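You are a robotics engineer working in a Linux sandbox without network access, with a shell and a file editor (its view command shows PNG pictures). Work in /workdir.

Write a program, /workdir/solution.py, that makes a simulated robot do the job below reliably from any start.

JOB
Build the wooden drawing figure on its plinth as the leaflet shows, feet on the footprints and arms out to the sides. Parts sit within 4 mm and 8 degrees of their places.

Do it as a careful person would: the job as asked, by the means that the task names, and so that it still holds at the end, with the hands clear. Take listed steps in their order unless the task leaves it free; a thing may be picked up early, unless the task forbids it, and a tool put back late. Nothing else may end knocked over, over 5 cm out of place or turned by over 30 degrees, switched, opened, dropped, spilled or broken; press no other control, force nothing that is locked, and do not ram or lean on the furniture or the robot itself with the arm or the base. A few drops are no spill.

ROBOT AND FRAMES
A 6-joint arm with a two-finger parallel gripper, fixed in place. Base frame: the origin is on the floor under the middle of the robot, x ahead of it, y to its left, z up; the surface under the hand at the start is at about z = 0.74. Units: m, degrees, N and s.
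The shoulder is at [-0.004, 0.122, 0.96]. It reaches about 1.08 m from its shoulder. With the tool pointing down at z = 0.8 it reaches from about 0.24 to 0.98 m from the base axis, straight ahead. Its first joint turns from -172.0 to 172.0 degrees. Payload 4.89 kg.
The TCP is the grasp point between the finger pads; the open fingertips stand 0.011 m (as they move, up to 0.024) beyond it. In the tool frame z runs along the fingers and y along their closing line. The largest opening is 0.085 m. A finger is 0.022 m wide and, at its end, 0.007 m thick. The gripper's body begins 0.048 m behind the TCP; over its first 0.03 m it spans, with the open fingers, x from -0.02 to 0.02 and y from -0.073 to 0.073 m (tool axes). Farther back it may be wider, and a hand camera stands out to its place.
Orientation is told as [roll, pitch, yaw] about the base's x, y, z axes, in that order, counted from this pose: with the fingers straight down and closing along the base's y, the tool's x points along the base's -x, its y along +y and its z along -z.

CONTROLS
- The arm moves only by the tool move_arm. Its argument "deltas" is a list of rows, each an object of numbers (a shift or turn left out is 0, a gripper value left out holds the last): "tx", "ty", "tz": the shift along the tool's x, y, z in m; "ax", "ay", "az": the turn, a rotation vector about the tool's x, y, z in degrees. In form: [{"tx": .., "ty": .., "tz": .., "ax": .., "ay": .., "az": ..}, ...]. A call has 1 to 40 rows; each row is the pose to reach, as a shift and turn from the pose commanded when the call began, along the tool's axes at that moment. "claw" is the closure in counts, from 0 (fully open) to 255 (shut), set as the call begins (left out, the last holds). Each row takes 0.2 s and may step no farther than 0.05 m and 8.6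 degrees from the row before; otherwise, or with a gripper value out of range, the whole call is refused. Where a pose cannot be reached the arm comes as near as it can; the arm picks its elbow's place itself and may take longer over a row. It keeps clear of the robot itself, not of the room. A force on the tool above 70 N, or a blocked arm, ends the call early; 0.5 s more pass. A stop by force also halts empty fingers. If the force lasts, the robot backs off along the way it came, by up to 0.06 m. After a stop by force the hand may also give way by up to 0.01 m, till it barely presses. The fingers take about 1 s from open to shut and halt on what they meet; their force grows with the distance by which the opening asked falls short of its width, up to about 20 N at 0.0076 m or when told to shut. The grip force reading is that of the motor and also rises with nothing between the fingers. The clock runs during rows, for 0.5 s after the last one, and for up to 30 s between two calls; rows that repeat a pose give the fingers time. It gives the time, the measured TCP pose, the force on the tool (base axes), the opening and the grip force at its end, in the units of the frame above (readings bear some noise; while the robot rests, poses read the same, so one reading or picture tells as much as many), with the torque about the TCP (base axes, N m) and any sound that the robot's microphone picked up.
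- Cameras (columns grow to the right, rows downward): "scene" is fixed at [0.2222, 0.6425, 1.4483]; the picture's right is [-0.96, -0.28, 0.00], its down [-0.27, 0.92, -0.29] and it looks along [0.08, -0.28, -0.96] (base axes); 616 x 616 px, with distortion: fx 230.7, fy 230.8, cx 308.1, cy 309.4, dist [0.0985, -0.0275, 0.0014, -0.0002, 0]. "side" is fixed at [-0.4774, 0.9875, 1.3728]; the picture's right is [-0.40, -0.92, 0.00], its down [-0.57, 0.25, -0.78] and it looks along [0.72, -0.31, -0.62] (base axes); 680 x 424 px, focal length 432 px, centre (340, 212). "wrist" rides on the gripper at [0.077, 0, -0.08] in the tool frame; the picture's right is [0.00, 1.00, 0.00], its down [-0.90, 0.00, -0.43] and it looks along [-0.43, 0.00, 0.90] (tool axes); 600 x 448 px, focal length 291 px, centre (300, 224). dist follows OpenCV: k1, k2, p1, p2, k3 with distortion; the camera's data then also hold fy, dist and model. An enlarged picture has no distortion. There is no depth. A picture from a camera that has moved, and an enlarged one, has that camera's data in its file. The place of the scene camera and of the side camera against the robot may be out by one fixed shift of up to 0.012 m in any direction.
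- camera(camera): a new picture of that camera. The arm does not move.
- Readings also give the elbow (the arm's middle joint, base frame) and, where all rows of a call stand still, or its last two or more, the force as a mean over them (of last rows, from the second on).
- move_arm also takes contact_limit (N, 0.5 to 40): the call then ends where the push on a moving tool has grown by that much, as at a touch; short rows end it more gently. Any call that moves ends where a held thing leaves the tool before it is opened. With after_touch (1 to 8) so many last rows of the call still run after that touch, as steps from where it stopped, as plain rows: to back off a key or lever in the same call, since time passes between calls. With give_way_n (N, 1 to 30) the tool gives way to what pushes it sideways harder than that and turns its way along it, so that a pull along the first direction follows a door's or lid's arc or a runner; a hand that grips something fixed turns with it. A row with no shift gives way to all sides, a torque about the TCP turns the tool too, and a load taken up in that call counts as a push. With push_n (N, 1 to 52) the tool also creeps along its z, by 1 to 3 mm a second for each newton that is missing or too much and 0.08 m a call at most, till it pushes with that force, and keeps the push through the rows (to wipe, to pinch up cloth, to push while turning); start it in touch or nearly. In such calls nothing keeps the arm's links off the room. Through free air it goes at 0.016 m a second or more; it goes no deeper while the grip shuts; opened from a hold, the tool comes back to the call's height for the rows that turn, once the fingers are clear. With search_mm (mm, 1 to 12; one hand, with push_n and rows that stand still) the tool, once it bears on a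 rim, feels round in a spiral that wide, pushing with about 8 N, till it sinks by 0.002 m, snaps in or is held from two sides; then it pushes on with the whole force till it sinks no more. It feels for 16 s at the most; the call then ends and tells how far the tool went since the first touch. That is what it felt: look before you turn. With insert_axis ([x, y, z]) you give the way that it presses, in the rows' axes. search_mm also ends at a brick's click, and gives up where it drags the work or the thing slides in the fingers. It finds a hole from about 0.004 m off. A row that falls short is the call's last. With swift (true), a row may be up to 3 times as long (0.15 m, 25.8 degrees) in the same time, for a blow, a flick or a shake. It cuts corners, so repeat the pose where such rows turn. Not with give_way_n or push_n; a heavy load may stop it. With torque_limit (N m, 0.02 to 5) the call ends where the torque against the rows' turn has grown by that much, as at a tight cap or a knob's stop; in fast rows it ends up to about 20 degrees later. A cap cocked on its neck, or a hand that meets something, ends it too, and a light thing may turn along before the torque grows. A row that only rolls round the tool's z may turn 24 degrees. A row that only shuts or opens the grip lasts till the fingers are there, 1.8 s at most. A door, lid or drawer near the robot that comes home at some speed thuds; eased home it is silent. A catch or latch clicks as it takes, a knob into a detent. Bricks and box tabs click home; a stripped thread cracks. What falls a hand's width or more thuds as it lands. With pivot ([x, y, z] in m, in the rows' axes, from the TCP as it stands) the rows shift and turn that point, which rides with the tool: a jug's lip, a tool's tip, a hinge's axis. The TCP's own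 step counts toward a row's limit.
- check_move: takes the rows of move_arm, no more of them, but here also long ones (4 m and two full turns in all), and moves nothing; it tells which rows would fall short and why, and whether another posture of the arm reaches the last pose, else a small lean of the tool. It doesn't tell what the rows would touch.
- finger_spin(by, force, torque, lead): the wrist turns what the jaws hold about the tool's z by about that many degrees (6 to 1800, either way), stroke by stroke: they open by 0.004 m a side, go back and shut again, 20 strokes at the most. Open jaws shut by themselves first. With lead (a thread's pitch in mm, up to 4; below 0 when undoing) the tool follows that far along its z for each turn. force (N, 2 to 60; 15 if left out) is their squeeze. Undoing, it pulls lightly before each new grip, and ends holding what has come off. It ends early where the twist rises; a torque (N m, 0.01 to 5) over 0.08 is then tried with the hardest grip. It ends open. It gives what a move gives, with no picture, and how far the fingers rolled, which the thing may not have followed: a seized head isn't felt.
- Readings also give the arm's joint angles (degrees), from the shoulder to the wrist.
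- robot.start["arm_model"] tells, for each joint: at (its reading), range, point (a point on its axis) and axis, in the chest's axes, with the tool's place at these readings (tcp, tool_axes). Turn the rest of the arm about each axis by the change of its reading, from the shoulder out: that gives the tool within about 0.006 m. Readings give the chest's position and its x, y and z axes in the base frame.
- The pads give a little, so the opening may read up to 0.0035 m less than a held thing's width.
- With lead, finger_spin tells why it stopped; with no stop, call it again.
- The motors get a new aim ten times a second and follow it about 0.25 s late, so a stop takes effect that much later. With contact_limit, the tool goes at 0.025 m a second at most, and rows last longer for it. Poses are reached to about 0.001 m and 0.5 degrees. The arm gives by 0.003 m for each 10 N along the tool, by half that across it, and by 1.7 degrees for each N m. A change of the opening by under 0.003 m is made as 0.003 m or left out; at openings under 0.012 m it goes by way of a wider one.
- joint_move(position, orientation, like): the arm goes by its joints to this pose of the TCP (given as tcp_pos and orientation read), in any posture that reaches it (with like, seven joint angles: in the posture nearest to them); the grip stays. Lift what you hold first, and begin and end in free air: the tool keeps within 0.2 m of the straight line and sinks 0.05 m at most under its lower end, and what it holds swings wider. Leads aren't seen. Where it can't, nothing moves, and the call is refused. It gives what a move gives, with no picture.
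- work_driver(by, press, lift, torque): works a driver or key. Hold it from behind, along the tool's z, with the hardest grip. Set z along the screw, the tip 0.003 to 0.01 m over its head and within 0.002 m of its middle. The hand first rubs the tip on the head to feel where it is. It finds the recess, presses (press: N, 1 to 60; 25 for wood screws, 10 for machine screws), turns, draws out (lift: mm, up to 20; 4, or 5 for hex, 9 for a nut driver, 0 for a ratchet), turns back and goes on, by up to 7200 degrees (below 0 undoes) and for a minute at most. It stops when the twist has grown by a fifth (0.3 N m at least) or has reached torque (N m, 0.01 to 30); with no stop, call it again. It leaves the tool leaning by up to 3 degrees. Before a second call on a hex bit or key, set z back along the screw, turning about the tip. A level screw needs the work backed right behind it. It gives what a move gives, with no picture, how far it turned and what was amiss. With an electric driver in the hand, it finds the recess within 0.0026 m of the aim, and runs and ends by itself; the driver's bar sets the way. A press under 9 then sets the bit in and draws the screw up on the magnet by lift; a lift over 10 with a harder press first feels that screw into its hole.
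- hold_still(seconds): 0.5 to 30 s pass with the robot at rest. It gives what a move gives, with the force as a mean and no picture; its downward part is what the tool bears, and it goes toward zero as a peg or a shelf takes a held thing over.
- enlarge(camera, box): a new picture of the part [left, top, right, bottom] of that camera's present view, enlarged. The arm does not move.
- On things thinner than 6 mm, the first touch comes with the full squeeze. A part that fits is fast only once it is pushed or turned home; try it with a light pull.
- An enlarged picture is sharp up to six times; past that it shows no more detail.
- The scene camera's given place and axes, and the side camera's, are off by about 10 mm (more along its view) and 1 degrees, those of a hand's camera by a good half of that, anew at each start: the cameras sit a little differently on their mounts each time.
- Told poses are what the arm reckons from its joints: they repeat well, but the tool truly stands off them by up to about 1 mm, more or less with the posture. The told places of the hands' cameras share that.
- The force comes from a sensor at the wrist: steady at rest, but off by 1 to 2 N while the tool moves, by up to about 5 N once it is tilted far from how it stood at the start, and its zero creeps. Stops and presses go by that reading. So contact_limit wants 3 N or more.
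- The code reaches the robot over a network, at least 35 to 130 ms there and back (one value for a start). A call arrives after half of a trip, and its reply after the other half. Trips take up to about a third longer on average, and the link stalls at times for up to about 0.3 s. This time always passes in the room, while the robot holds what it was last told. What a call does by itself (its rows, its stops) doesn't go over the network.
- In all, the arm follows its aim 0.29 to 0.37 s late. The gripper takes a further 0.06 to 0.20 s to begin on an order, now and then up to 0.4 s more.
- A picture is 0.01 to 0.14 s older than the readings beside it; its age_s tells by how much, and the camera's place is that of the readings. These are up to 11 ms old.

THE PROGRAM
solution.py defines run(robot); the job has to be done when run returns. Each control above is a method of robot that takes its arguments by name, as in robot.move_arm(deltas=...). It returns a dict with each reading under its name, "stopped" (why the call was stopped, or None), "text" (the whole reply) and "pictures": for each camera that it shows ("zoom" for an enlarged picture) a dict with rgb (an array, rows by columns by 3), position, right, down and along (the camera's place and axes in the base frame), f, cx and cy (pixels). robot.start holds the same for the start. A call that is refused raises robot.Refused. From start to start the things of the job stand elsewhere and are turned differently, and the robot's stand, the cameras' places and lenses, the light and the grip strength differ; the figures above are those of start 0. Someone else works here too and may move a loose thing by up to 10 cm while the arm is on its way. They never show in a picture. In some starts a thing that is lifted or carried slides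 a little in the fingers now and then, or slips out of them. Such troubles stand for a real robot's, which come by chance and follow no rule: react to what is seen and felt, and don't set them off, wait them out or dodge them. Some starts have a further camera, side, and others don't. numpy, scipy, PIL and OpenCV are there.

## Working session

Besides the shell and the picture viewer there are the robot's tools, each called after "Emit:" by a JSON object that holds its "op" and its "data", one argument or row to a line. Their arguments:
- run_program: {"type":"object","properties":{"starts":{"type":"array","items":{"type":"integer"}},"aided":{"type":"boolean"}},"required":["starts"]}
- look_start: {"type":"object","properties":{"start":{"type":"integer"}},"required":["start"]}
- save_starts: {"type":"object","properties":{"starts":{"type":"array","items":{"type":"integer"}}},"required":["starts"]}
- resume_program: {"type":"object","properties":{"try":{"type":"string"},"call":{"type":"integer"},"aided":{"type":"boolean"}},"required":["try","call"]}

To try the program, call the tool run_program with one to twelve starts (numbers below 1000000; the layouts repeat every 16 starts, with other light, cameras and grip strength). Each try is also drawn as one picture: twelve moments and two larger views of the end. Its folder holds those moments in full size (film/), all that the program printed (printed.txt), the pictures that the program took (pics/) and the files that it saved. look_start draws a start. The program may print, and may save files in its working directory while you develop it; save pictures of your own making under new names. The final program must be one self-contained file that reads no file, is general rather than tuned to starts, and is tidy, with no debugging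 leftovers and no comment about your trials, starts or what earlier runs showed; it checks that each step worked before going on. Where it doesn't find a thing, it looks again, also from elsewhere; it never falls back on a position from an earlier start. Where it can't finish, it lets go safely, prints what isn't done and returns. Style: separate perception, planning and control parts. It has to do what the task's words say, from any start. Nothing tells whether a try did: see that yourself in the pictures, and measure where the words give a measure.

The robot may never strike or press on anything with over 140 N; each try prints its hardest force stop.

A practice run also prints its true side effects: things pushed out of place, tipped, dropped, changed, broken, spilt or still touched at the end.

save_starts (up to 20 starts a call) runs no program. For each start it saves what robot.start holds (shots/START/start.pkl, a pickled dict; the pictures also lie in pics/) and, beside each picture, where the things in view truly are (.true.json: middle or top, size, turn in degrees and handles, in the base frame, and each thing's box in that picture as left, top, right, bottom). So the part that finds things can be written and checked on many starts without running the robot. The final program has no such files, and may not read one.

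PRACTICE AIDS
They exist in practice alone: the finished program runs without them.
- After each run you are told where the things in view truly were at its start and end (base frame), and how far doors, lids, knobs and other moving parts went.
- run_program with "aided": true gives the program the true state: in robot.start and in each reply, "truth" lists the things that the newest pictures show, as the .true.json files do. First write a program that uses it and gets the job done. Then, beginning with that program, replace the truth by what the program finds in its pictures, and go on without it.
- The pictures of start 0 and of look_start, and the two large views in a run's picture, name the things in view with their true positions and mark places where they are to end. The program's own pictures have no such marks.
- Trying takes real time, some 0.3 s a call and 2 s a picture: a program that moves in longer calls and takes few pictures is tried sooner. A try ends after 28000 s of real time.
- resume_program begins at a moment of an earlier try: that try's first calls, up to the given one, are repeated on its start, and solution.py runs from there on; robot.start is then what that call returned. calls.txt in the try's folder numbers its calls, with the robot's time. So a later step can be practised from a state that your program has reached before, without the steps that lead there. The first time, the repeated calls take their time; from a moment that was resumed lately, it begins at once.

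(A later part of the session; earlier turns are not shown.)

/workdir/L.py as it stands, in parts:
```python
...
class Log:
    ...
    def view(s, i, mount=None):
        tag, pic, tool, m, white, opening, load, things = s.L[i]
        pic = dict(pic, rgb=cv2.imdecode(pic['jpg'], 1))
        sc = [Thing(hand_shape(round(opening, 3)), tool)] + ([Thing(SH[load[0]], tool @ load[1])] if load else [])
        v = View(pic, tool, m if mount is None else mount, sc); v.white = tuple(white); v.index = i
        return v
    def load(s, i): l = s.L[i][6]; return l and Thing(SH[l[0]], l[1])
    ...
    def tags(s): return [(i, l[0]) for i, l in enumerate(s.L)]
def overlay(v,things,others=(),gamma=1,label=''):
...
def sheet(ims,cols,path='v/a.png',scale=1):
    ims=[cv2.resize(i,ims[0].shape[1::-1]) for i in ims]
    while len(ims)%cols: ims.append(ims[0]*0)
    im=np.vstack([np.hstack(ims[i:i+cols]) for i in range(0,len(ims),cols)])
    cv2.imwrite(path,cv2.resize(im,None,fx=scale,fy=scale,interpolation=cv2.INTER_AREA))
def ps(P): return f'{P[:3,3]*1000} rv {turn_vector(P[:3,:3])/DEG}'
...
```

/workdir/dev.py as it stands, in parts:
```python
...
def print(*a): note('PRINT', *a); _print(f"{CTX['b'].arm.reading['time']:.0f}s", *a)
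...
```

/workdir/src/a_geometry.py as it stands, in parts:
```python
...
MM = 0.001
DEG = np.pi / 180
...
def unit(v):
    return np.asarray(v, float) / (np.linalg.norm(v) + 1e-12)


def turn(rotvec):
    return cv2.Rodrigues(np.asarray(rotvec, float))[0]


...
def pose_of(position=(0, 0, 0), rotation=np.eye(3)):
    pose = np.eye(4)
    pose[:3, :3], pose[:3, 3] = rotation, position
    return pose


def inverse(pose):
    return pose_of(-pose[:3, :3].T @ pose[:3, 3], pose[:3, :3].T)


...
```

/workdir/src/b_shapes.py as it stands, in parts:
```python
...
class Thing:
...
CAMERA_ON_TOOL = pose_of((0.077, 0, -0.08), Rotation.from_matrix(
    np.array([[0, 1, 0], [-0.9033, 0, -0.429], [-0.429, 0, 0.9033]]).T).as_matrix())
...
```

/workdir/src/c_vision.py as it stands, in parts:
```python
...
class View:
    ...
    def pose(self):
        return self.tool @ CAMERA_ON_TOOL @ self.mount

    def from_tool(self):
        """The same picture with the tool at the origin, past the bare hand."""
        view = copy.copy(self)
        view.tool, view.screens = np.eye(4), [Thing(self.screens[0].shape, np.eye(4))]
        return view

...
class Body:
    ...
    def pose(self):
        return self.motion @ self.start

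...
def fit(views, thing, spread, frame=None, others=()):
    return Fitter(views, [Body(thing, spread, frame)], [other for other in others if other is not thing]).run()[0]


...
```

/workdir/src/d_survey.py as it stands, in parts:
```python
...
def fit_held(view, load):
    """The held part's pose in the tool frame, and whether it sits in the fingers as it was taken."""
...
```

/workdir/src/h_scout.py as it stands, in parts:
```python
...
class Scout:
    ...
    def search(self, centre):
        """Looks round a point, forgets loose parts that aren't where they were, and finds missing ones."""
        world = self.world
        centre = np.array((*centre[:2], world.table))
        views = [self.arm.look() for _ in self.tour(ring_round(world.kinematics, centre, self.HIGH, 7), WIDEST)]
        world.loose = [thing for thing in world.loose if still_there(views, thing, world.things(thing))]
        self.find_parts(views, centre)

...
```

```bash
cd /workdir; for r in 118 124 122; do echo "--- $r"; awk '/=====/{p=($0~/forearm/)} p' runs/021_start$r/notes.txt | grep -vE "  fig|search|found|ident" | cut -c1-190; done
```

```text
--- 118
[1002|224] ===== right forearm [0.49 0.62 0.78] cost 1.51 lean 10 -> 5 w 0.009000000000000001 to [0.18 0.81 1.  ]
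[1011|226]   locate [224, 225] forearm [-0.57 -0.14  0.54] [-0.22  0.02 -2.57] 0.99 0.98
[1014|228]   locate [224, 225, 227] forearm [ 0.01 -0.11 -0.02] [-0.01 -0.   -0.22] 0.97 0.99
[1019|228]   grip True 0.0083 0.009 F [-0.92 -0.44  0.6 ]
[1024|228]   STOP stopped in row 4: the held thing left the tool; the commande [] 0.0 [505.1 633.1 913.4] [-1.2 -0.5  0.2]
[1024|228] PRINT Trouble: the forearm slipped out of the fingers.
[1024|228] REVIEW [0.51 0.63 0.91]
[1088|245] ===== right forearm [0.41 0.6  0.78] cost 1.28 lean 10 -> 5 w 0.009000000000000001 to [0.18 0.81 1.  ]
[1098|247]   locate [245, 246] forearm [1.1  0.24 0.4 ] [-0.03 -0.02  1.2 ] 1.0 1.0
[1101|248]   locate [245, 246, 247] forearm [-0.   -0.08  0.01] [-0.01 -0.    0.11] 0.98 0.98
[1106|248]   grip True 0.0083 0.009 F [-1.19 -1.11  0.59]
[1121|251]   held 250 tight [ 0.   -0.38 -0.02] [-0.2  -0.02  0.17] perp -0.03 ray -0.01 0.96 60
[1121|251]   held 250 loose [ 0.16 -0.38 -0.17] [-0.19 -0.11  0.13] perp -0.06 ray -0.19 0.95 60
[1124|251]   INSERT err [ 0.25  0.02 -0.41] dF tool [ 0.56  0.27 -0.11]
[1124|251]   release F [-1.16 -0.37  0.58]
[1132|253] ===== stage forearm [0.53 0.72 0.75] cost 2.63 lean 0 -> 0 w 0.0158 to [0.32 0.48 0.75]
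[1145|255]   locate [253, 254] forearm [-1.29 -0.52  1.66] [ 7.9  -0.17 -0.86] 0.99 1.0
[1151|257]   locate [253, 254, 256] forearm [ 0.02  0.04 -0.03] [ 0.05 -0.07 -0.07] 0.99 0.99
[1156|257]   grip True 0.0151 0.0158 F [-0.68 -0.69  0.72]
[1164|258]   held 257 tight [-0.   -0.04  0.08] [-0.1   0.   -0.06] perp 0.04 ray 0.07 0.89 83
[1164|258]   held 257 loose [-0.44 -0.02  0.76] [-0.08 -0.59 -0.05] perp 0.13 ray 1.00 0.9 82
[1164|258]   SLID [-1.56 -0.08  2.48] rv [ 0.12 -1.79 -0.17] 0.92
[1170|258]   STOP stopped in row 13: the force on the tool changed by as much  [] 0.0151 [325.5 505.3 768.1] [-0.9 -0.5  0.7]
[1170|258]   release F [-0.9 -0.5  0.7]
[1174|258] ===== stage forearm [0.34 0.5  0.75] cost 8.19 lean 30 -> 64 w 0.0152 to [0.3  0.52 0.74]
[1185|260]   locate [258, 259] forearm [-0.61  0.17  0.37] [11.2  -0.62  0.08] 0.95 0.97
[1189|262]   locate [258, 259, 261] forearm [-0.01 -0.01  0.02] [0.24 0.03 0.02] 0.95 0.99
[1194|262]   grip True 0.0144 0.0152 F [-2.4  -1.26  1.  ]
[1204|263]   held 262 tight [-0.14  0.02 -0.11] [-0.29 -0.19 -0.04] perp -0.24 ray 0.01 0.96 104
[1204|263]   held 262 loose [-0.48 -0.    0.33] [-0.47 -0.59  0.02] perp -0.36 ray 0.56 0.95 114
[1209|263]   STOP stopped in row 12: the force on the tool changed by as much  [] 0.0144 [322.1 531.3 766.6] [-4.3 -1.6  1.8]
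[1209|263]   release F [-4.3 -1.6  1.8]
[1213|263] ===== left forearm [0.3  0.52 0.77] cost 0.15 lean 0 -> 5 w 0.009000000000000001 to [0.31 0.69 1.  ]
[1223|265]   locate [263, 264] forearm [ 0.44 -1.02  1.12] [ 0.05  0.04 -1.56] 0.83 0.79
[1226|267]   locate [263, 264, 266] forearm [ 0.01 -0.01 -0.05] [ 0.    0.01 -0.06] 0.88 0.96
[1232|267]   grip True 0.0083 0.009 F [-0.7  -0.38  0.86]
[1243|270]   held 269 tight [-0.05  0.87 -0.01] [ 0.39 -0.2  -0.4 ] perp -0.23 ray 0.10 0.69 74
[1243|270]   held 269 loose [ 0.15  0.85 -0.06] [ 0.38 -0.48 -0.22] perp -0.32 ray 0.08 0.64 73
[1243|270]   SLID [ 2.21  1.18 -2.34] rv [ 0.65 -1.53  1.08] 0.73
[1243|270] PRINT The left forearm has slid in the fingers.
[1257|271]   held 270 tight [-0.03 -0.04  0.09] [ 0.02 -0.1   0.35] perp -0.06 ray 0.14 0.73 74
[1257|271]   held 270 loose [-0.59 -0.17  1.03] [-0.09  0.01  0.58] perp -0.03 ray 1.18 0.86 75
[1257|271]   SLID [-2.96 -0.35  3.58] rv [-0.25  1.36  0.43] 0.9
[1262|271]   STOP stopped in row 12: the force on the tool changed by as much  [] 0.0083 [ 62.5 803.8 813.3] [-0.9 -0.7  1.1]
[1262|271]   release F [-0.9 -0.7  1.1]
[1267|271] ===== left forearm [0.06 0.8  0.77] cost 0.39 lean 0 -> 5 w 0.009000000000000001 to [0.3  0.69 1.  ]
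[1278|273]   locate [271, 272] forearm [ 0.5  -0.29  0.46] [-0.03 -0.06  2.24] 0.95 0.96
[1282|275]   locate [271, 272, 274] forearm [-0.01 -0.02 -0.04] [-0.   -0.   -0.06] 0.95 0.95
[1287|275]   grip True 0.0083 0.009 F [-1.16 -0.16  0.89]
[1299|278]   held 277 tight [-0.08 -0.15 -0.1 ] [-0.3  -0.15 -0.29] perp -0.25 ray 0.02 0.58 74
[1299|278]   held 277 loose [ 0.52  0.15 -0.26] [ 0.   -0.8   0.26] perp -0.36 ray -0.11 0.5 74
[1299|278]   SLID [ 3.47  0.13 -3.75] rv [-0.3  -2.22  3.31] 0.79
[1299|278] PRINT The left forearm has slid in the fingers.
[1311|279]   held 278 tight [-0.05 -0.12  0.06] [ 0.42 -0.1   0.48] perp -0.09 ray 0.13 0.68 73
[1311|279]   held 278 loose [-0.61 -0.17  0.75] [0.4  0.14 0.41] perp -0.07 ray 0.90 0.73 74
[1311|279]   SLID [-4.34 -0.28  4.77] rv [ 0.27  2.31 -1.61] 0.97
[1316|279]   STOP stopped in row 13: the force on the tool changed by as much  [] 0.0083 [ 64.2 803.2 812.5] [-0.9 -0.3  0.5]
[1316|279]   release F [-0.9 -0.3  0.5]
[1321|279] ===== left forearm [0.06 0.8  0.77] cost 0.39 lean 0 -> 5 w 0.009000000000000001 to [0.3  0.69 1.  ]
[1335|281]   locate [279, 280] forearm [-0.51 -0.14  0.4 ] [0.03 0.03 1.44] 0.93 0.91
[1339|283]   locate [279, 280, 282] forearm [-0.02 -0.02  0.01] [0.   0.01 0.03] 0.94 0.98
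[1344|283]   grip True 0.0083 0.009 F [-0.93 -0.48  0.97]
[1357|286]   held 285 tight [-0.14 -0.03 -0.1 ] [-0.02 -0.24 -0.04] perp -0.38 ray 0.09 0.84 74
[1357|286]   held 285 loose [-0.26 -0.03  0.04] [ 0.01 -0.28 -0.1 ] perp -0.45 ray 0.29 0.83 74
[1361|286]   INSERT err [ 0.11 -0.17  0.03] dF tool [ 0.05  0.54 -1.37]
[1361|286]   release F [-1.33 -0.84  1.19]
[1385|291] PRINT The figure is built.
[1385|291] RSS 468 cpu 207
--- 124
[801|191] ===== right forearm [0.47 0.66 0.78] cost 3.44 lean 30 -> 26 w 0.009000000000000001 to [0.18 0.89 1.  ]
[814|193]   locate [191, 192] forearm [-0.52  0.39  0.22] [ 0.02  0.   -4.38] 1.0 1.0
[818|195]   locate [191, 192, 194] forearm [-0.01 -0.03  0.01] [-0.   -0.   -0.06] 1.0 0.99
[823|195]   grip True 0.0084 0.009 F [-0.89  1.71 -1.08]
[838|198]   held 197 tight [0.02 0.01 0.05] [ 0.02  0.04 -0.56] perp 0.08 ray 0.03 0.85 29
[838|198]   held 197 loose [-0.28  0.06  0.28] [ 0.01  0.16 -0.49] perp 0.11 ray 0.38 0.83 30
[838|198]   SLID [-2.78  0.3   2.73] rv [-0.55  0.8   0.75] 0.93
[838|198] PRINT The right forearm has slid in the fingers.
[852|198]   STOP stopped in row 25: the held thing left the tool; the command ['heard: thud'] 0.0 [ 53.  814.6 888. ] [-0.2 -0.5  0.2]
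[852|198] PRINT Trouble: the forearm slipped out of the fingers.
[852|198] REVIEW [0.05 0.81 0.89]
[926|216] ===== right forearm [0.39 0.64 0.78] cost 3.35 lean 30 -> 24 w 0.009000000000000001 to [0.18 0.89 1.  ]
[934|218]   locate [216, 217] forearm [ 0.61 -0.45  0.45] [-0.07 -0.02  4.31] 1.0 1.0
[938|219]   locate [216, 217, 218] forearm [-0.02  0.06 -0.02] [ 0.   -0.   -0.03] 1.0 1.0
[943|219]   grip True 0.0084 0.009 F [-1.1   2.02 -1.76]
[949|219]   STOP stopped in row 9: the held thing left the tool; the commande ['heard: thud'] 0.0 [ 414.5  656.6 1019.5] [-1.1  1.6 -2.2]
[949|219] PRINT Trouble: the forearm slipped out of the fingers.
[949|219] REVIEW [0.41 0.66 1.02]
[1020|237] ===== right forearm [0.4  0.66 0.78] cost 3.30 lean 30 -> 24 w 0.009000000000000001 to [0.18 0.88 1.  ]
[1028|239]   locate [237, 238] forearm [ 0.03 -0.81  0.53] [-0.03  0.02 -2.92] 0.99 1.0
[1032|240]   locate [237, 238, 239] forearm [0.01 0.02 0.02] [-0.   0.  -0.1] 1.0 1.0
[1037|240]   grip True 0.0084 0.009 F [-0.51  1.93 -0.86]
[1052|243]   held 242 tight [-0.   -0.16 -0.01] [-0.11  0.16  0.38] perp 0.15 ray -0.03 0.73 30
[1052|243]   held 242 loose [-0.67 -0.12  0.37] [0.1  0.55 0.09] perp 0.24 ray 0.63 0.88 30
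[1052|243]   SLID [-2.81 -0.3   2.79] rv [-0.49  0.93  0.67] 0.94
[1052|243] PRINT The right forearm has slid in the fingers.
[1066|244]   held 243 tight [0.13 0.26 0.18] [0.27 0.19 0.12] perp 0.41 ray 0.04 0.43 31
[1066|244]   held 243 loose [0.68 0.36 0.85] [ 0.44 -0.55  0.09] perp 0.48 ray 0.33 0.51 30
[1066|244]   SLID [-0.79  0.12 -1.84] rv [  0.14 -11.17  -0.79] 0.94
[1072|244]   release F [-0.92 -1.29  2.86]
[1077|244] ===== right forearm [0.18 0.65 0.77] cost 3.49 lean 30 -> 25 w 0.009000000000000001 to [0.18 0.89 1.  ]
[1088|246]   locate [244, 245] forearm [-4.89 -0.48 -0.72] [ 0.04 -0.    3.01] 0.08 0.02
[1088|246] PRINT Trouble: the forearm is not where it was.
[1088|246] REVIEW [0.19 0.57 0.83]
[1160|264] ===== stage forearm [0.16 0.66 0.75] cost 8.19 lean 30 -> 64 w 0.0152 to [0.2  0.63 0.74]
[1171|266]   locate [264, 265] forearm [0.91 0.1  0.17] [-1.52 -0.27  0.19] 0.95 0.95
[1176|267]   locate [264, 265, 266] forearm [-0.05  0.01  0.03] [-0.01 -0.02 -0.03] 0.96 0.98
[1182|267]   grip True 0.0144 0.0152 F [-0.79 -0.35  0.65]
[1190|268]   held 267 tight [ 0.56 -0.29  0.52] [ 0.01 -0.59  0.25] perp 0.56 ray 0.01 0.62 121
[1190|268]   held 267 loose [ 0.39 -0.13  3.88] [ 0.86  0.61 -0.36] perp 3.09 ray 2.62 0.97 120
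[1190|268]   SLID [-0.03  0.19  4.5 ] rv [ 2.93  0.31 -1.34] 0.97
[1196|268]   STOP stopped in row 13: the force on the tool changed by as much  [] 0.0127 [224.2 635.6 765.8] [-2.1  1.8 -0.7]
[1196|268]   release F [-2.1  1.8 -0.7]
[1200|268] ===== right forearm [0.2  0.63 0.77] cost 3.28 lean 30 -> 24 w 0.009000000000000001 to [0.18 0.89 1.  ]
[1209|270]   locate [268, 269] forearm [ 1.24 -0.97  0.65] [ 0.02 -0.    1.16] 0.97 0.95
[1213|272]   locate [268, 269, 271] forearm [-0.02 -0.   -0.02] [ 0.   -0.   -0.01] 0.89 0.94
[1218|272]   grip True 0.0084 0.009 F [-0.58  2.43 -1.19]
[1234|275]   held 274 tight [ 0.03 -0.04  0.07] [0.07 0.1  0.06] perp 0.16 ray 0.03 0.76 30
[1234|275]   held 274 loose [-0.54 -0.04  0.53] [ 0.12  0.34 -0.1 ] perp 0.23 ray 0.70 0.88 30
[1234|275]   SLID [-2.61 -0.11  2.81] rv [-0.02  0.75 -0.21] 0.91
[1234|275] PRINT The right forearm has slid in the fingers.
[1244|276]   held 275 tight [-0.   -0.03  0.01] [ 0.01 -0.04  0.08] perp -0.05 ray 0.01 0.77 29
[1244|276]   held 275 loose [-0.19  0.13  0.43] [ 0.3  -0.16 -0.16] perp -0.05 ray 0.48 0.79 31
[1244|276]   SLID [-2.05  0.18  2.77] rv [ 0.88  0.   -1.03] 0.89
[1250|276]   release F [-1.19  2.56 -1.58]
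[1254|276] ===== right forearm [0.18 0.65 0.77] cost 3.49 lean 30 -> 25 w 0.009000000000000001 to [0.18 0.89 1.  ]
[1266|278]   locate [276, 277] forearm [-2.68 -0.02  0.28] [ 0.   -0.03 -0.76] 0.9 0.82
[1270|280]   locate [276, 277, 279] forearm [-0.02  0.06 -0.03] [ 0.  -0.  -0.1] 0.91 0.97
[1275|280]   grip True 0.0084 0.009 F [-0.63 -0.96  0.35]
[1294|283]   held 282 tight [-0.04 -0.3  -0.03] [-0.06 -0.01 -0.37] perp -0.06 ray 0.00 0.84 30
[1294|283]   held 282 loose [-0.53 -0.19  0.28] [-0.    0.22 -0.35] perp -0.04 ray 0.51 0.82 29
[1294|283]   SLID [-2.99 -0.13  2.85] rv [-0.7   0.76  0.84] 0.98
[1298|283]   INSERT err [-0.27 -0.03 -0.35] dF tool [-0.19 -0.04 -0.35]
[1298|283]   release F [-0.67  1.75 -1.51]
[1305|285] ===== stage forearm [0.02 0.83 0.75] cost 9.31 lean 30 -> 64 w 0.0152 to [0.18 0.65 0.74]
[1317|287]   locate [285, 286] forearm [1.11 0.55 0.15] [ 2.95 -0.79  0.07] 0.94 0.95
[1325|289]   locate [285, 286, 288] forearm [0.08 0.08 0.08] [-0.47 -0.02 -0.02] 0.95 0.96
[1330|289]   grip True 0.014 0.0152 F [-0.93 -1.05  0.5 ]
[1344|289]   STOP stopped in row 32: the held thing left the tool; the command ['heard: thud'] 0.0 [ 180.7  604.8 1141.4] [-2.3 -0.6 -0.8]
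[1344|289] PRINT Trouble: the forearm slipped out of the fingers.
[1344|289] REVIEW [0.18 0.6  1.14]
[1347|289]   STOP None ['heard: thud, thud'] 0.0 [ 180.9  604.6 1151.1] [-0.85  1.46 -1.43]
[1552|345] PRINT Trouble: the left forearm is missing or can't be taken.
[1552|345] REVIEW [0.01 0.85 1.15]
[1753|401] PRINT Trouble: the left forearm is missing or can't be taken.
[1753|401] REVIEW [0.62 0.52 1.15]
[1962|457] PRINT Trouble: the left forearm is missing or can't be taken.
[1967|457] PRINT Not done: left forearm
[1967|457] RSS 466 cpu 216
--- 122
[637|165] ===== right forearm [0.44 0.56 0.78] cost 1.11 lean 10 -> 5 w 0.009000000000000001 to [0.15 0.78 1.  ]
[651|167]   locate [165, 166] forearm [-0.25 -1.27  1.21] [ 0.04  0.12 -3.46] 0.98 0.98
[654|169]   locate [165, 166, 168] forearm [-0.03  0.04  0.01] [ 0.    0.01 -0.14] 0.99 1.0
[659|169]   grip True 0.0084 0.009 F [ 0.71  0.27 -0.04]
[674|172]   held 171 tight [-0.07 -0.18 -0.11] [-0.1  -0.08 -0.16] perp -0.19 ray -0.03 0.9 57
[674|172]   held 171 loose [ 0.02 -0.18 -0.24] [-0.1  -0.13 -0.21] perp -0.22 ray -0.17 0.91 57
[678|172]   INSERT err [ 0.14  0.33 -0.41] dF tool [-0.53 -0.33 -0.36]
[678|172]   release F [ 0.93 -0.27 -0.08]
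[685|174] ===== left forearm [0.36 0.55 0.78] cost 0.14 lean 0 -> 5 w 0.009000000000000001 to [0.27 0.65 1.  ]
[697|176]   locate [174, 175] forearm [ 0.17 -0.95  1.04] [0.12 0.11 4.98] 0.97 0.96
[701|178]   locate [174, 175, 177] forearm [-0.   -0.09  0.06] [0.01 0.   0.05] 0.96 0.99
[706|178]   grip True 0.0084 0.009 F [ 1.38 -0.31 -0.12]
[716|181]   held 180 tight [-0.08 -0.19  0.02] [-0.16 -0.2  -0.04] perp -0.24 ray 0.15 0.86 80
[716|181]   held 180 loose [-0.36 -0.2   0.5 ] [-0.15 -0.2  -0.1 ] perp -0.26 ray 0.71 0.88 80
[716|181]   SLID [-1.31 -0.27  1.66] rv [-0.2   0.24 -0.51] 0.88
[716|181] PRINT The left forearm has slid in the fingers.
[728|182]   held 181 tight [ 0.   -0.02 -0.02] [0.08 0.03 0.1 ] perp 0.02 ray -0.03 0.95 77
[728|182]   held 181 loose [ 0.02 -0.02 -0.08] [0.08 0.05 0.06] perp 0.02 ray -0.10 0.94 74
[734|182]   STOP stopped in row 13: the force on the tool changed by as much  [] 0.0084 [191.4 538.2 811.7] [1.2 0.  0.6]
[734|182]   release F [1.2 0.  0.6]
[738|182] ===== left forearm [0.19 0.54 0.77] cost 0.16 lean 0 -> 6 w 0.009000000000000001 to [0.27 0.65 1.  ]
[743|184]   locate [182, 183] forearm [1.21 0.07 0.68] [-0.08 -0.03 -1.25] 0.9 0.86
[747|186]   locate [182, 183, 185] forearm [ 0.01 -0.01 -0.04] [-0.    0.01  0.06] 0.92 0.96
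[752|186]   grip True 0.0084 0.009 F [0.82 0.01 0.26]
[764|189]   held 188 tight [-0.07  0.19  0.05] [ 0.14 -0.17 -0.01] perp -0.19 ray 0.15 0.85 73
[764|189]   held 188 loose [-0.4   0.17  0.7 ] [ 0.14 -0.19 -0.02] perp -0.20 ray 0.89 0.86 72
[764|189]   SLID [-1.78  0.12  2.31] rv [ 0.14  0.5  -0.04] 0.85
[764|189] PRINT The left forearm has slid in the fingers.
[776|190]   held 189 tight [ 0.01 -0.02 -0.02] [ 0.01  0.03 -0.12] perp 0.03 ray -0.03 0.94 74
[776|190]   held 189 loose [ 0.12 -0.02 -0.16] [ 0.   -0.01 -0.13] perp 0.02 ray -0.19 0.95 74
[782|190]   release F [ 0.82 -0.68  2.93]
[786|190] ===== left forearm [0.19 0.54 0.77] cost 0.16 lean 0 -> 6 w 0.009000000000000001 to [0.27 0.65 1.  ]
[796|192]   locate [190, 191] forearm [ 1.21 -0.26  0.33] [-0.07 -0.02  0.26] 0.85 0.79
[800|194]   locate [190, 191, 193] forearm [-0.01  0.03 -0.05] [-0.   -0.   -0.01] 0.87 0.93
[805|194]   grip True 0.0084 0.009 F [1.1  0.55 0.19]
[816|197]   held 196 tight [-0.18 -0.14 -0.06] [-0.14 -0.3   0.28] perp -0.45 ray 0.16 0.82 73
[816|197]   held 196 loose [-0.56 -0.17  0.46] [-0.15 -0.24  0.15] perp -0.50 ray 0.77 0.84 73
[816|197]   SLID [-2.2  -0.26  2.22] rv [-0.18  0.64  0.15] 0.88
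[816|197] PRINT The left forearm has slid in the fingers.
[825|198]   held 197 tight [-0.02  0.01 -0.  ] [-0.03 -0.05 -0.35] perp -0.07 ray 0.03 0.93 72
[825|198]   held 197 loose [-0.03  0.01  0.03] [-0.03 -0.06 -0.28] perp -0.07 ray 0.07 0.93 71
[831|198]   release F [ 1.1  -0.27  2.17]
[835|198] ===== left forearm [0.19 0.54 0.77] cost 0.17 lean 0 -> 6 w 0.009000000000000001 to [0.27 0.65 1.  ]
[840|200]   locate [198, 199] forearm [-1.57 -0.18  0.47] [-0.05 -0.05 -0.22] 0.85 0.79
[844|202]   locate [198, 199, 201] forearm [-0.04  0.04 -0.1 ] [0.   0.   0.01] 0.81 0.92
[849|202]   grip True 0.0084 0.009 F [ 1.41 -0.1   0.25]
[860|205]   held 204 tight [-0.03  0.12  0.09] [-0.06 -0.15 -0.15] perp -0.12 ray 0.16 0.84 73
[860|205]   held 204 loose [-0.33  0.08  0.65] [-0.08 -0.15 -0.05] perp -0.12 ray 0.79 0.83 72
[860|205]   SLID [-1.56  0.01  2.01] rv [-0.11  0.48 -0.07] 0.86
[863|205]   INSERT err [ 0.07 -0.02  0.48] dF tool [ 0.26  0.36 -0.12]
[863|205]   release F [ 0.74 -0.19 -0.3 ]
[886|210] PRINT The figure is built.
[886|210] RSS 460 cpu 124
```

```bash
cd /workdir && cat e1.py | head -50; cat > q.py <<'EOF'
from L import *
import os,re
for r in sorted(os.listdir('runs')):
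    if not os.path.exists(f'runs/{r}/notes.txt') or not os.path.exists(f'runs/{r}/log.pkl'): continue
    lines=open(f'runs/{r}/notes.txt').read().split('\n')
    if not any('SLID' in l for l in lines): continue
    g=Log(r)
    for k,l in enumerate(lines):
        if 'SLID' in l:
            i=int(re.search(r'held (\d+)',lines[k-1])[1]); v=g.view(i); ld=g.load(i)
            print(r,i,ld.shape.name,g.L[i][0].split('/')[1],l.split('SLID')[1],'g',-v.tool[2,:3],'ray',unit(ld.middle-CAMERA_ON_TOOL[:3,3]))
EOF
python3 q.py
```

```text
# slides in the fingers: made-up slides on real pictures
from L import *
import collections
runs=sys.argv[1].split(','); rng=np.random.default_rng(0); pads=pose_of(Z*.015); stat=collections.defaultdict(list)
for r in runs:
    g=Log(r); notes=open(f'runs/{r}/notes.txt').read()
    for i,t in g.tags():
        if not t.startswith('check_grasp/fit_on') or f'|{i+1}]   SLID' in notes: continue
        v=g.view(i); ld=g.load(i); b,firm=fit_held(v,ld); true=b.pose
        if not firm: print('FALSE',r,i,ld.shape.name,ps(inverse(pads)@b.pose@inverse(ld.pose)@pads),round(b.support,2)); true=ld.pose
        stat['fa'].append(not firm)
        for k in range(3):
            a=rng.uniform(-1.6,1.6) if k else rng.uniform(-.9,-.5); d=rng.uniform(2,5.5)*MM; an=rng.uniform(-10,10)*DEG*(k==2)+rng.normal()*DEG
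            S=pads@pose_of((d*np.sin(a),0,d*np.cos(a)),turn(Y*an))@inverse(pads)
            l2=Thing(ld.shape,inverse(S)@true); b2,f2=fit_held(v,l2); used=b2.pose if b2.support>.55 else l2.pose
            err=(inverse(true)@used)[:3,3]*1000; bad=f2 and np.linalg.norm(err[:2])>1.2
            stat['miss%d'%k].append(bad)
            if not f2: stat['err'].append(np.linalg.norm(err)>2.5)
            if bad: print('miss',r,i,ld.shape.name,k,'slide %.1f %.0f %.0f'%(d*1000,a/DEG,an/DEG),err,round(b2.support,2),round(b.support,2))
print({k:(int(np.sum(v)),len(v)) for k,v in stat.items()})
016_start34 76 foot fit_on  [-5.64  0.47 10.78] rv [ -0.85 -21.33   2.65] 0.83 g [-0. -0.  1.] ray [-0.63 -0.01  0.78]
017_start102 104 foot fit_on  [-2.45 -0.31  3.35] rv [-0.31 -0.96  0.06] 0.89 g [-0. -0.  1.] ray [-0.63 -0.01  0.78]
017_start102 169 thigh set_down  [-1.16  0.29  1.64] rv [  2.3  -11.17  -0.2 ] 0.87 g [-0.  0.  1.] ray [-0.6 -0.   0.8]
017_start103 267 forearm fit_on  [-2.96 -0.11  3.16] rv [-0.22  1.21  0.04] 0.88 g [ 0.1  -0.02  0.99] ray [-0.53  0.    0.85]
018_start97 65 upper arm set_down  [-0.25  0.21  0.59] rv [6.28 0.49 6.41] 0.69 g [-0.64  0.    0.77] ray [-0.67 -0.    0.74]
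018_start97 72 upper arm set_down  [-2.7  -0.02  1.48] rv [ 0.66 -3.17 -2.45] 0.66 g [ 0.22 -0.    0.97] ray [-0.67 -0.01  0.74]
018_start97 79 upper arm set_down  [-0.08 -0.3   0.01] rv [-0.33  0.01  0.13] 0.44 g [ 0.53 -0.    0.85] ray [-0.63 -0.01  0.78]
018_start97 86 upper arm set_down  [-3.69  0.18  3.86] rv [-1.37 -2.4  -2.26] 0.69 g [ 0.04 -0.    1.  ] ray [-0.65 -0.01  0.76]
018_start97 93 upper arm set_down  [-1.39 -1.01  1.14] rv [-3.14  4.65 -3.01] 0.73 g [-0.82 -0.    0.57] ray [-0.66  0.01  0.75]
018_start98 65 upper arm set_down  [-0.97  1.31  1.61] rv [6.27 2.43 6.24] 0.76 g [-0.64 -0.    0.76] ray [-0.67 -0.01  0.74]
018_start98 72 upper arm set_down  [-2.51  0.72  2.73] rv [-1.02 -2.56 -1.1 ] 0.63 g [ 0.19 -0.    0.98] ray [-0.68 -0.01  0.73]
018_start98 95 upper arm set_down  [-2.45  0.69  2.48] rv [-1.02 -1.17 -0.46] 0.6 g [ 0.26 -0.    0.97] ray [-0.68 -0.01  0.73]
019_start100 106 foot fit_on  [-0.61 -0.64  2.33] rv [ 0.37 -3.39  0.69] 0.89 g [-0.  0.  1.] ray [-0.63 -0.01  0.78]
019_start100 234 head set_down  [ 1.15  0.26 -0.53] rv [ 0.86 -2.71 -0.02] 0.73 g [-0.94  0.    0.34] ray [-0.63 -0.    0.77]
019_start100 313 upper arm set_down  [-2.67 -0.83 -0.38] rv [-3.86 -0.13 -2.03] 0.94 g [-0.34  0.    0.94] ray [-0.65  0.    0.76]
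019_start99 85 foot fit_on  [-0.44  0.03  6.4 ] rv [-0.11 -0.38 -0.63] 0.94 g [ 0.01 -0.    1.  ] ray [-0.62  0.01  0.78]
021_start112 109 shin fit_on  [ 0.49  0.07 -2.69] rv [-0.21 -0.37 -0.  ] 0.94 g [-0.  0.  1.] ray [-0.61  0.    0.79]
021_start118 174 chest set_down  [-0.38 -0.12  3.62] rv [ 0.94 -0.84 -0.01] 0.86 g [-0.   -0.05  1.  ] ray [-0.66 -0.05  0.75]
021_start118 204 upper arm fit_on  [-0.04 -0.2  -0.14] rv [-0.42 -0.07  1.31] 0.58 g [-0. -0.  1.] ray [-0.63  0.    0.78]
021_start118 205 upper arm set_down  [-0.12  0.11 -0.16] rv [-0.45 -0.13  0.06] 0.58 g [-0.01  0.01  1.  ] ray [-0.63 -0.    0.78]
021_start118 257 forearm set_down  [-1.56 -0.08  2.48] rv [ 0.12 -1.79 -0.17] 0.92 g [0. 0. 1.] ray [-0.68  0.    0.73]
021_start118 269 forearm fit_on  [ 2.21  1.18 -2.34] rv [ 0.65 -1.53  1.08] 0.73 g [ 0.1  -0.02  1.  ] ray [-0.53 -0.01  0.85]
021_start118 270 forearm set_down  [-2.96 -0.35  3.58] rv [-0.25  1.36  0.43] 0.9 g [-0.02 -0.01  1.  ] ray [-0.53  0.    0.85]
021_start118 277 forearm fit_on  [ 3.47  0.13 -3.75] rv [-0.3  -2.22  3.31] 0.79 g [ 0.09 -0.01  1.  ] ray [-0.53  0.    0.85]
021_start118 278 forearm set_down  [-4.34 -0.28  4.77] rv [ 0.27  2.31 -1.61] 0.97 g [-0.05  0.    1.  ] ray [-0.53  0.    0.85]
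021_start122 180 forearm fit_on  [-1.31 -0.27  1.66] rv [-0.2   0.24 -0.51] 0.88 g [ 0.11 -0.01  0.99] ray [-0.53  0.    0.85]
021_start122 188 forearm fit_on  [-1.78  0.12  2.31] rv [ 0.14  0.5  -0.04] 0.85 g [ 0.11 -0.02  0.99] ray [-0.53 -0.    0.85]
021_start122 196 forearm fit_on  [-2.2  -0.26  2.22] rv [-0.18  0.64  0.15] 0.88 g [ 0.11 -0.03  0.99] ray [-0.53  0.    0.85]
021_start122 204 forearm fit_on  [-1.56  0.01  2.01] rv [-0.11  0.48 -0.07] 0.86 g [ 0.11 -0.03  0.99] ray [-0.53 -0.    0.85]
021_start124 176 upper arm set_down  [-1.95  0.11  4.15] rv [-3.14  0.4   2.75] 0.79 g [0.5  0.03 0.87] ray [-0.61 -0.01  0.79]
021_start124 197 forearm fit_on  [-2.78  0.3   2.73] rv [-0.55  0.8   0.75] 0.93 g [-0.42 -0.01  0.91] ray [-0.61 -0.    0.8 ]
021_start124 242 forearm fit_on  [-2.81 -0.3   2.79] rv [-0.49  0.93  0.67] 0.94 g [-0.43 -0.01  0.9 ] ray [-0.61  0.    0.79]
021_start124 243 forearm set_down  [-0.79  0.12 -1.84] rv [  0.14 -11.17  -0.79] 0.94 g [-0.49  0.    0.87] ray [-0.61  0.    0.79]
021_start124 267 forearm set_down  [-0.03  0.19  4.5 ] rv [ 2.93  0.31 -1.34] 0.97 g [-0.9   0.01  0.43] ray [-0.55  0.    0.84]
021_start124 274 forearm fit_on  [-2.61 -0.11  2.81] rv [-0.02  0.75 -0.21] 0.91 g [-0.43 -0.01  0.9 ] ray [-0.6  0.   0.8]
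021_start124 275 forearm set_down  [-2.05  0.18  2.77] rv [ 0.88  0.   -1.03] 0.89 g [-0.49  0.    0.87] ray [-0.6  0.   0.8]
021_start124 282 forearm fit_on  [-2.99 -0.13  2.85] rv [-0.7   0.76  0.84] 0.98 g [-0.42 -0.    0.91] ray [-0.61 -0.    0.8 ]
```

```bash
cd /workdir && cat > q.py <<'EOF'
from L import *
ims=[]
for r,i in (('021_start122',180),('021_start124',197),('021_start118',269),('021_start118',277),('021_start118',204),('021_start112',109)):
    g=Log(r); v=g.view(i).from_tool(); ld=g.load(i)
    b=fit([v],ld,[.3*MM,.7*MM,.4*MM,.025,.007,.05],pose_of(Z*.015))
    ims.append(overlay(v,[Thing(ld.shape,b.pose)],[],.7,f'{r[-3:]} {i} {b.support:.2f} {b.presence:.2f}'))
sheet(ims,3)
EOF
python3 q.py
```

```text
(no output)
```

View /workdir/v/a.png

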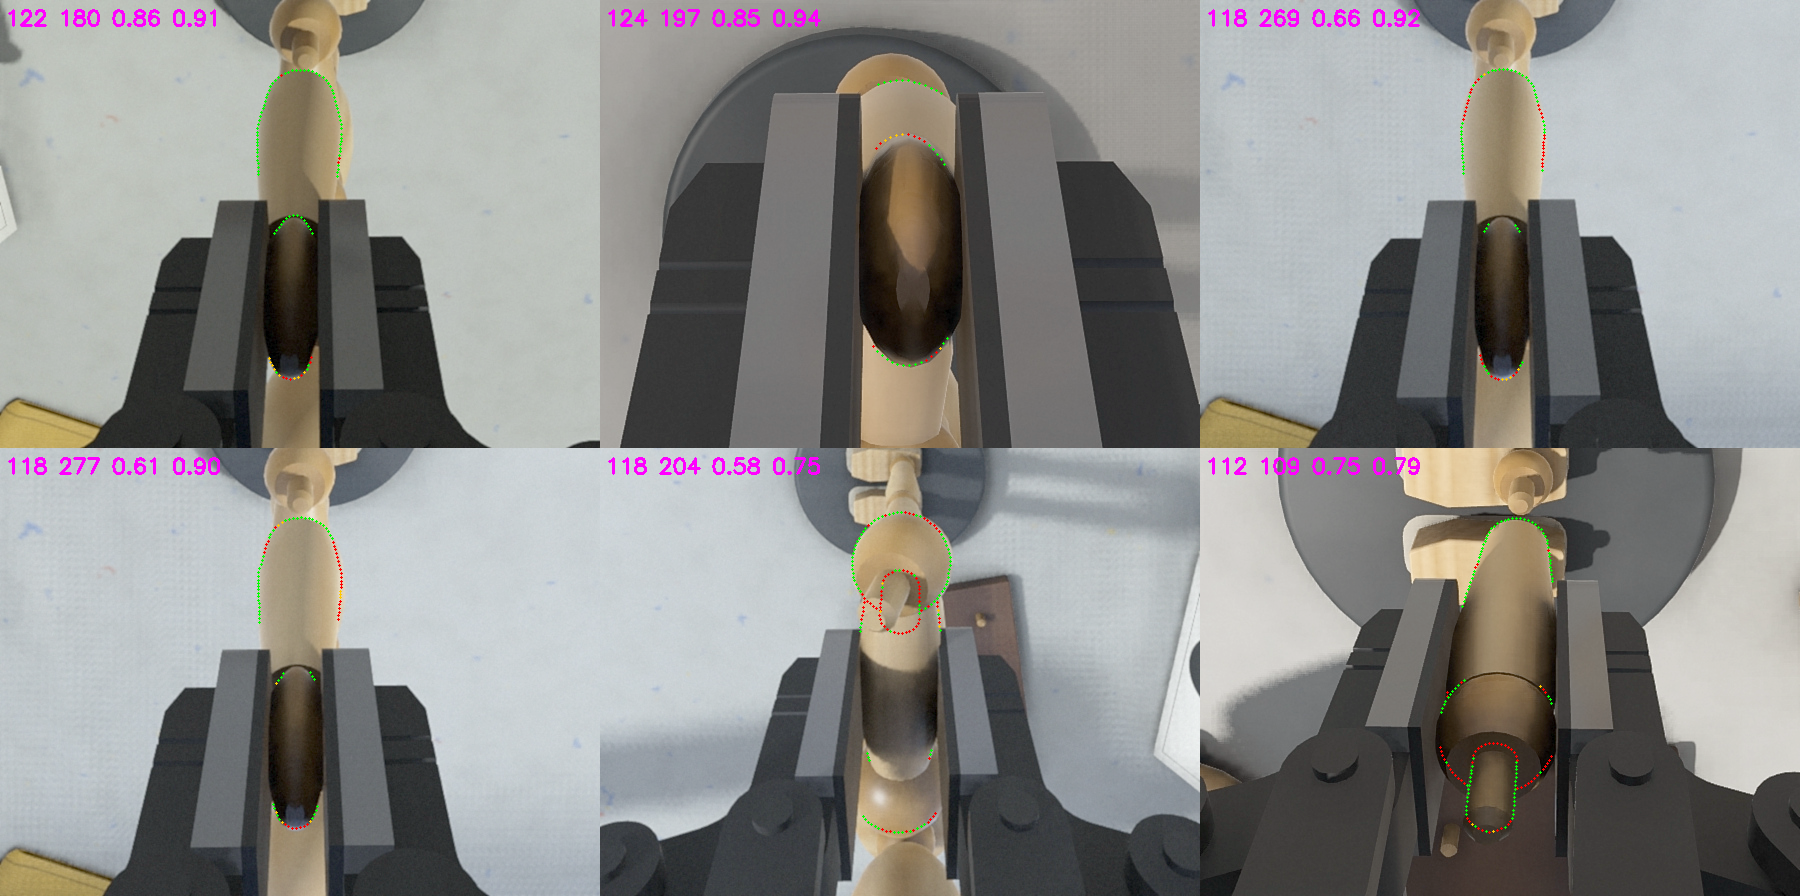

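```bash
cd /workdir && grep -n -B8 -A14 "SLID \[-2.45" runs/017_start102/notes.txt | cut -c1-200; echo; grep -B8 -A14 "SLID \[-0.04" runs/021_start118/notes.txt | cut -c1-200;  echo; grep -B12 -A4 "SLID" runs/021_start112/notes.txt | cut -c1-200
```

```text
56-[398|99] AFTER [('thigh', [141.0, 132.0, 11.0], [-0.83, 0.55, -0.07]), ('shin', [99.0, -64.0, 9.0], [0.94, -0.34, -0.08]), ('foot', [-122.0, 36.0, 9.0], [-0.0, 0.0, -1.0])] missing [] next left foo
57-[398|99] ===== left foot [0.18 0.86 0.75] cost 0.40 lean 0 -> 0 w 0.042100000000000005 to [0.25 0.74 0.76]
58-[410|101]   locate [99, 100] foot [ 0.36  0.55 -0.13] [-0.06  0.05 -0.53] 0.92 0.95
59-[413|102]   locate [99, 100, 101] foot [-0.01 -0.05  0.18] [-0.14  0.02  0.04] 0.88 0.95
60-[418|102]   grip True 0.042 0.0421 F [-0.24  0.18  0.24]
61-[428|104]   fig [102, 103] plinth state [ 0.52 -0.72 -0.18] off [0. 0. 0.] rv [0. 0. 0.] 0.9 1013
62-[430|105]   held 104 tight [-0.22 -0.03  0.19] [-0.36 -0.15  0.58] perp 0.04 ray 0.28 0.63 92
63-[430|105]   held 104 loose [-1.3  -0.12  1.78] [-0.4  -1.62  0.27] perp -0.08 ray 2.39 0.88 129
64:[430|105]   SLID [-2.45 -0.31  3.35] rv [-0.31 -0.96  0.06] 0.89
65-[430|105] PRINT The left foot has slid in the fingers.
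66-[435|106]   held 105 tight [ 0.06  0.04 -0.07] [-0.12  0.04  0.07] perp 0.03 ray -0.09 0.96 141
67-[435|106]   held 105 loose [ 0.28  0.04 -0.37] [0.01 0.11 0.1 ] perp 0.04 ray -0.49 0.97 142
68-[441|106]   STOP stopped in row 11: the force on the tool changed by as much  [] 0.042 [101.2 620.8 766.1] [-0.3  0.4  0.1]
69-[441|106]   release F [-0.3  0.4  0.1]
70-[445|106] ===== left foot [0.1  0.62 0.75] cost 0.43 lean 0 -> 0 w 0.042100000000000005 to [0.25 0.74 0.76]
71-[449|108]   locate [106, 107] foot [0.21 1.76 0.86] [0.08 0.1  0.21] 0.96 0.99
72-[452|110]   locate [106, 107, 109] foot [ 0.08 -0.02  0.16] [-0.01  0.16  0.02] 0.93 0.98
73-[458|110]   grip True 0.042 0.0421 F [-0.12  0.29  0.16]
74-[467|112]   fig [110, 111] plinth state [ 0.12  0.36 -0.14] off [0. 0. 0.] rv [0. 0. 0.] 0.87 985
75-[469|113]   held 112 tight [-0.2  -0.43  0.15] [-0.21 -0.18  0.9 ] perp 0.06 ray 0.23 0.81 119
76-[469|113]   held 112 loose [-0.77 -0.56  0.87] [ 0.02 -0.64  0.7 ] perp -0.06 ray 1.19 0.89 129
77-[473|113]   INSERT err [-0.23  0.2   1.2 ] dF tool [ 0.09  0.74 -3.04]
78-[473|113]   release F [-0.39 -0.24  2.91]

[862|198] ===== right upper arm [0.37 0.44 0.75] cost 0.42 lean 0 -> 0 w 0.016100000000000003 to [0.22 0.78 0.99]
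[870|200]   locate [198, 199] upper arm [ 0.6  -0.06  0.92] [-0.04 -0.27 -0.33] 0.78 0.72
[872|202]   locate [198, 199, 201] upper arm [-0.03 -0.08  0.01] [-0.   -0.   -0.05] 0.8 0.92
[878|202]   grip True 0.0158 0.0161 F [-0.59 -0.09  0.43]
[895|204]   fig [202, 203] chest state [ 0.22 -0.1  -1.34] off [-0.28  0.67 -0.88] rv [ 0.48 -0.01 -0.58] 0.77 323
[895|204]   fig [202, 203] head state [0. 0. 0.] off [-0.29  0.1  -0.89] rv [ 0.46 -0.63 -0.61] 0.0 0
[898|205]   held 204 tight [-0.04 -0.2  -0.14] [-0.42 -0.07  1.31] perp -0.16 ray -0.07 0.58 140
[898|205]   held 204 loose [ 0.13 -0.08 -0.92] [-0.1  -1.06  1.07] perp -1.03 ray -0.91 0.6 139
[898|205]   SLID [-0.04 -0.2  -0.14] rv [-0.42 -0.07  1.31] 0.58
[898|205] PRINT The right upper arm has slid in the fingers.
[906|206]   held 205 tight [-0.12  0.11 -0.16] [-0.45 -0.13  0.06] perp -0.26 ray -0.05 0.58 139
[906|206]   held 205 loose [-0.34  0.13  0.14] [-0.47 -0.65  0.05] perp -0.41 ray 0.22 0.58 137
[906|206]   SLID [-0.12  0.11 -0.16] rv [-0.45 -0.13  0.06] 0.58
[912|206]   STOP stopped in row 10: the force on the tool changed by as much  [] 0.0155 [282.2 543.1 767.9] [ 0.  -0.6  0.9]
[912|206]   release F [ 0.  -0.6  0.9]
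[916|206] ===== right upper arm [0.28 0.54 0.75] cost 0.41 lean 0 -> 0 w 0.016100000000000003 to [0.22 0.78 0.99]
[920|208]   locate [206, 207] upper arm [-0.08 -1.89  0.41] [-0.01 -0.18  0.19] 0.86 0.86
[922|210]   locate [206, 207, 209] upper arm [-0.03  0.01  0.02] [-0.   -0.   -0.06] 0.88 0.95
[928|210]   grip True 0.0158 0.0161 F [-0.34 -0.5   0.85]
[942|212]   fig [210, 211] chest state [ 0.19 -0.16 -1.19] off [-0.04  0.69 -0.73] rv [ 0.52 -0.04 -0.53] 0.75 323
[942|212]   fig [210, 211] head state [0. 0. 0.] off [-0.08  0.08 -0.74] rv [ 0.5  -0.67 -0.56] 0.0 0
[945|213]   held 212 tight [ 0.05  0.12 -0.04] [ 0.27 -0.08 -0.06] perp -0.03 ray -0.08 0.71 146
[945|213]   held 212 loose [ 0.19  0.28 -0.59] [ 0.32 -0.68 -0.38] perp -0.59 ray -0.68 0.72 146

[244|91] search [0.13 0.71 0.74]
[282|104] ident [98, 100, 103] [0.12 0.82] shin~:0.67
[282|104] ident [99, 101, 102] [0.01 1.15] shin~:0.06
[282|104] found ['shin~']
[282|104] found []
[282|104] ===== right shin [0.2  0.61 0.79] cost 0.01 lean 0 -> 0 w 0.0183 to [0.13 0.73 0.78]
[289|106]   locate [104, 105] shin [ 0.34 -0.11 -0.36] [ 0.01 -0.14 -0.  ] 0.98 0.97
[292|107]   locate [104, 105, 106] shin [-0.01  0.1  -0.03] [ 0. -0. -0.] 0.97 0.98
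[297|107]   grip True 0.0176 0.0183 F [-0.11  0.28  0.86]
[306|109]   fig [107, 108] right foot state [-0.2  -0.18  0.31] off [-0.47  0.1   0.31] rv [ 0.01  0.02 -0.11] 0.89 410
[308|110]   held 109 tight [-0.57 -0.03 -0.87] [-0.22  0.09  0.  ] perp -0.86 ray -0.53 0.82 129
[308|110]   held 109 loose [-0.29 -0.01 -1.72] [-0.24  0.16 -0.  ] perp -0.99 ray -1.43 0.93 130
[308|110]   SLID [ 0.49  0.07 -2.69] rv [-0.21 -0.37 -0.  ] 0.94
[308|110] PRINT The right shin has slid in the fingers.
[316|111]   held 110 tight [-0.11 -0.2   0.04] [ 0.18 -0.14 -0.  ] perp -0.14 ray 0.14 0.88 128
[316|111]   held 110 loose [-0.51 -0.24  0.51] [ 0.16  0.08 -0.  ] perp -0.15 ray 0.68 0.89 128
[320|111]   STOP stopped in row 10: the force on the tool changed by as much  [] 0.0176 [-31.3 779.3 791.6] [-0.3  0.5  0.9]
```

```bash
cd /workdir && cat > e1.py <<'EOF'
# slides in the fingers: real pictures, real and made-up slides
from L import *
import collections, os
REAL={('016_start34',76),('017_start102',104),('019_start100',106),('019_start99',85),('021_start112',109),('021_start118',204)}
runs=[r for r in sorted(os.listdir('runs')) if r>='016' and r[:3]!='018' and os.path.exists(f'runs/{r}/log.pkl')][int(sys.argv[1])::2]
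N=int(sys.argv[2]); rng=np.random.default_rng(0); pads=pose_of(Z*.015); stat=collections.defaultdict(list)
for r in runs:
    g=Log(r)
    for i,t in g.tags():
        if not t.startswith('check_grasp/fit_on'): continue
        v=g.view(i); ld=g.load(i); b,firm=fit_held(v,ld); true=b.pose
        d=ps(inverse(pads)@b.pose@inverse(ld.pose)@pads)
        if (r,i) in REAL: print('REAL','missed' if firm else 'seen',r,i,ld.shape.name,d,round(b.support,2)); continue
        if not firm: print('FALSE',r,i,ld.shape.name,d,round(b.support,2)); true=ld.pose
        stat['fa'].append(not firm)
        for k in range(N):
            a=rng.uniform(-np.pi,np.pi) if k else rng.normal()*.2; d=rng.uniform(2,5.5)*MM; an=rng.uniform(-10,10)*DEG*(k==2)+rng.normal()*DEG
            S=pads@pose_of((d*np.sin(a),0,d*np.cos(a)),turn(Y*an))@inverse(pads)
            l2=Thing(ld.shape,inverse(S)@true); b2,f2=fit_held(v,l2); used=b2.pose if b2.support>.55 else l2.pose
            err=(inverse(true)@used)[:3,3]*1000; bad=f2 and np.linalg.norm(err[:2])>1.5
            stat['miss%d'%k].append(bad)
            if not f2: stat['err%d'%k].append(np.linalg.norm(err)>2.5)
            if bad and len(sys.argv)>3: print('miss',r,i,ld.shape.name,k,'slide %.1f %.0f %.0f'%(d*1000,a/DEG,an/DEG),err,round(b2.support,2),round(b.support,2))
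print({k:(int(np.sum(v)),len(v)) for k,v in sorted(stat.items())})
EOF
cat > two.sh <<'EOF'
#!/bin/bash
export OMP_NUM_THREADS=1; s=$1; shift
python3 $s 0 "$@" > o1.txt 2>&1 & python3 $s 1 "$@" > o2.txt 2>&1; wait; cat o1.txt o2.txt
EOF
chmod +x two.sh; time ./two.sh e1.py 3
```

```text
FALSE 016_start33 178 forearm [-0.32  0.29 -1.58] rv [0.58 0.64 3.4 ] 0.85
REAL missed 017_start102 104 foot [-0.07  0.02  0.16] rv [-0.49 -0.14  0.52] 0.78
REAL seen 019_start99 85 foot [-0.48  0.02  6.45] rv [-0.07 -0.27 -0.62] 0.93
REAL seen 021_start112 109 shin [ 0.53  0.09 -2.7 ] rv [-0.16 -0.41 -0.  ] 0.91
FALSE 021_start112 208 forearm [-1.17 -0.57 -2.21] rv [-0.81  2.19  1.25] 0.88
FALSE 021_start122 180 forearm [-1.33 -0.26  1.67] rv [-0.18  0.25 -0.55] 0.88
FALSE 021_start122 188 forearm [-1.76  0.11  2.29] rv [ 0.13  0.47 -0.19] 0.87
FALSE 021_start122 196 forearm [-2.16 -0.27  2.2 ] rv [-0.2   0.6   0.34] 0.87
FALSE 021_start122 204 forearm [-1.56  0.01  2.02] rv [-0.11  0.47  0.07] 0.83
{'err0': (4, 58), 'err1': (1, 65), 'err2': (5, 70), 'fa': (6, 72), 'miss0': (0, 72), 'miss1': (2, 72), 'miss2': (0, 72)}
REAL missed 016_start34 76 foot [-0.28  0.18 -0.29] rv [ 0.32 -0.02  0.97] 0.88
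REAL seen 019_start100 106 foot [-0.66 -0.67  2.4 ] rv [ 0.36 -3.4   0.72] 0.9
FALSE 019_start97 184 pelvis [-0.18 -0.68  0.51] rv [-0.7   1.68  4.14] 0.85
REAL seen 021_start118 204 upper arm [-0.02 -0.2  -0.12] rv [-0.22 -0.07  1.33] 0.58
FALSE 021_start118 269 forearm [ 2.3   1.18 -2.43] rv [ 0.64 -1.58  1.19] 0.77
FALSE 021_start118 277 forearm [-6.13 -0.39  5.61] rv [0.12 3.33 0.42] 0.85
FALSE 021_start124 197 forearm [-2.67  0.3   2.61] rv [-0.55  0.77  0.79] 0.91
FALSE 021_start124 242 forearm [-2.64 -0.27  2.56] rv [-0.28  0.91  0.35] 0.9
FALSE 021_start124 274 forearm [-2.54 -0.1   2.7 ] rv [-0.04  0.76 -0.1 ] 0.88
FALSE 021_start124 282 forearm [-2.55  0.04  2.23] rv [ 0.34  0.77 -0.6 ] 0.94
{'err0': (7, 76), 'err1': (9, 83), 'err2': (9, 91), 'fa': (7, 92), 'miss0': (1, 92), 'miss1': (0, 92), 'miss2': (0, 92)}
real	2m12.162s
user	3m49.419s
sys	0m0.730s
```

```bash
cd /workdir && cat > q.py <<'EOF'
from L import *
ims=[]
for r,i in (('016_start34',76),('017_start102',104),('016_start33',178),('021_start112',208),('019_start97',184),('019_start100',106)):
    g=Log(r); v=g.view(i).from_tool(); ld=g.load(i)
    ims.append(overlay(v,[ld],[],.7,f'{r[-3:]} {i}'))
sheet(ims,3)
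EOF
python3 q.py
```

```text
(no output)
```

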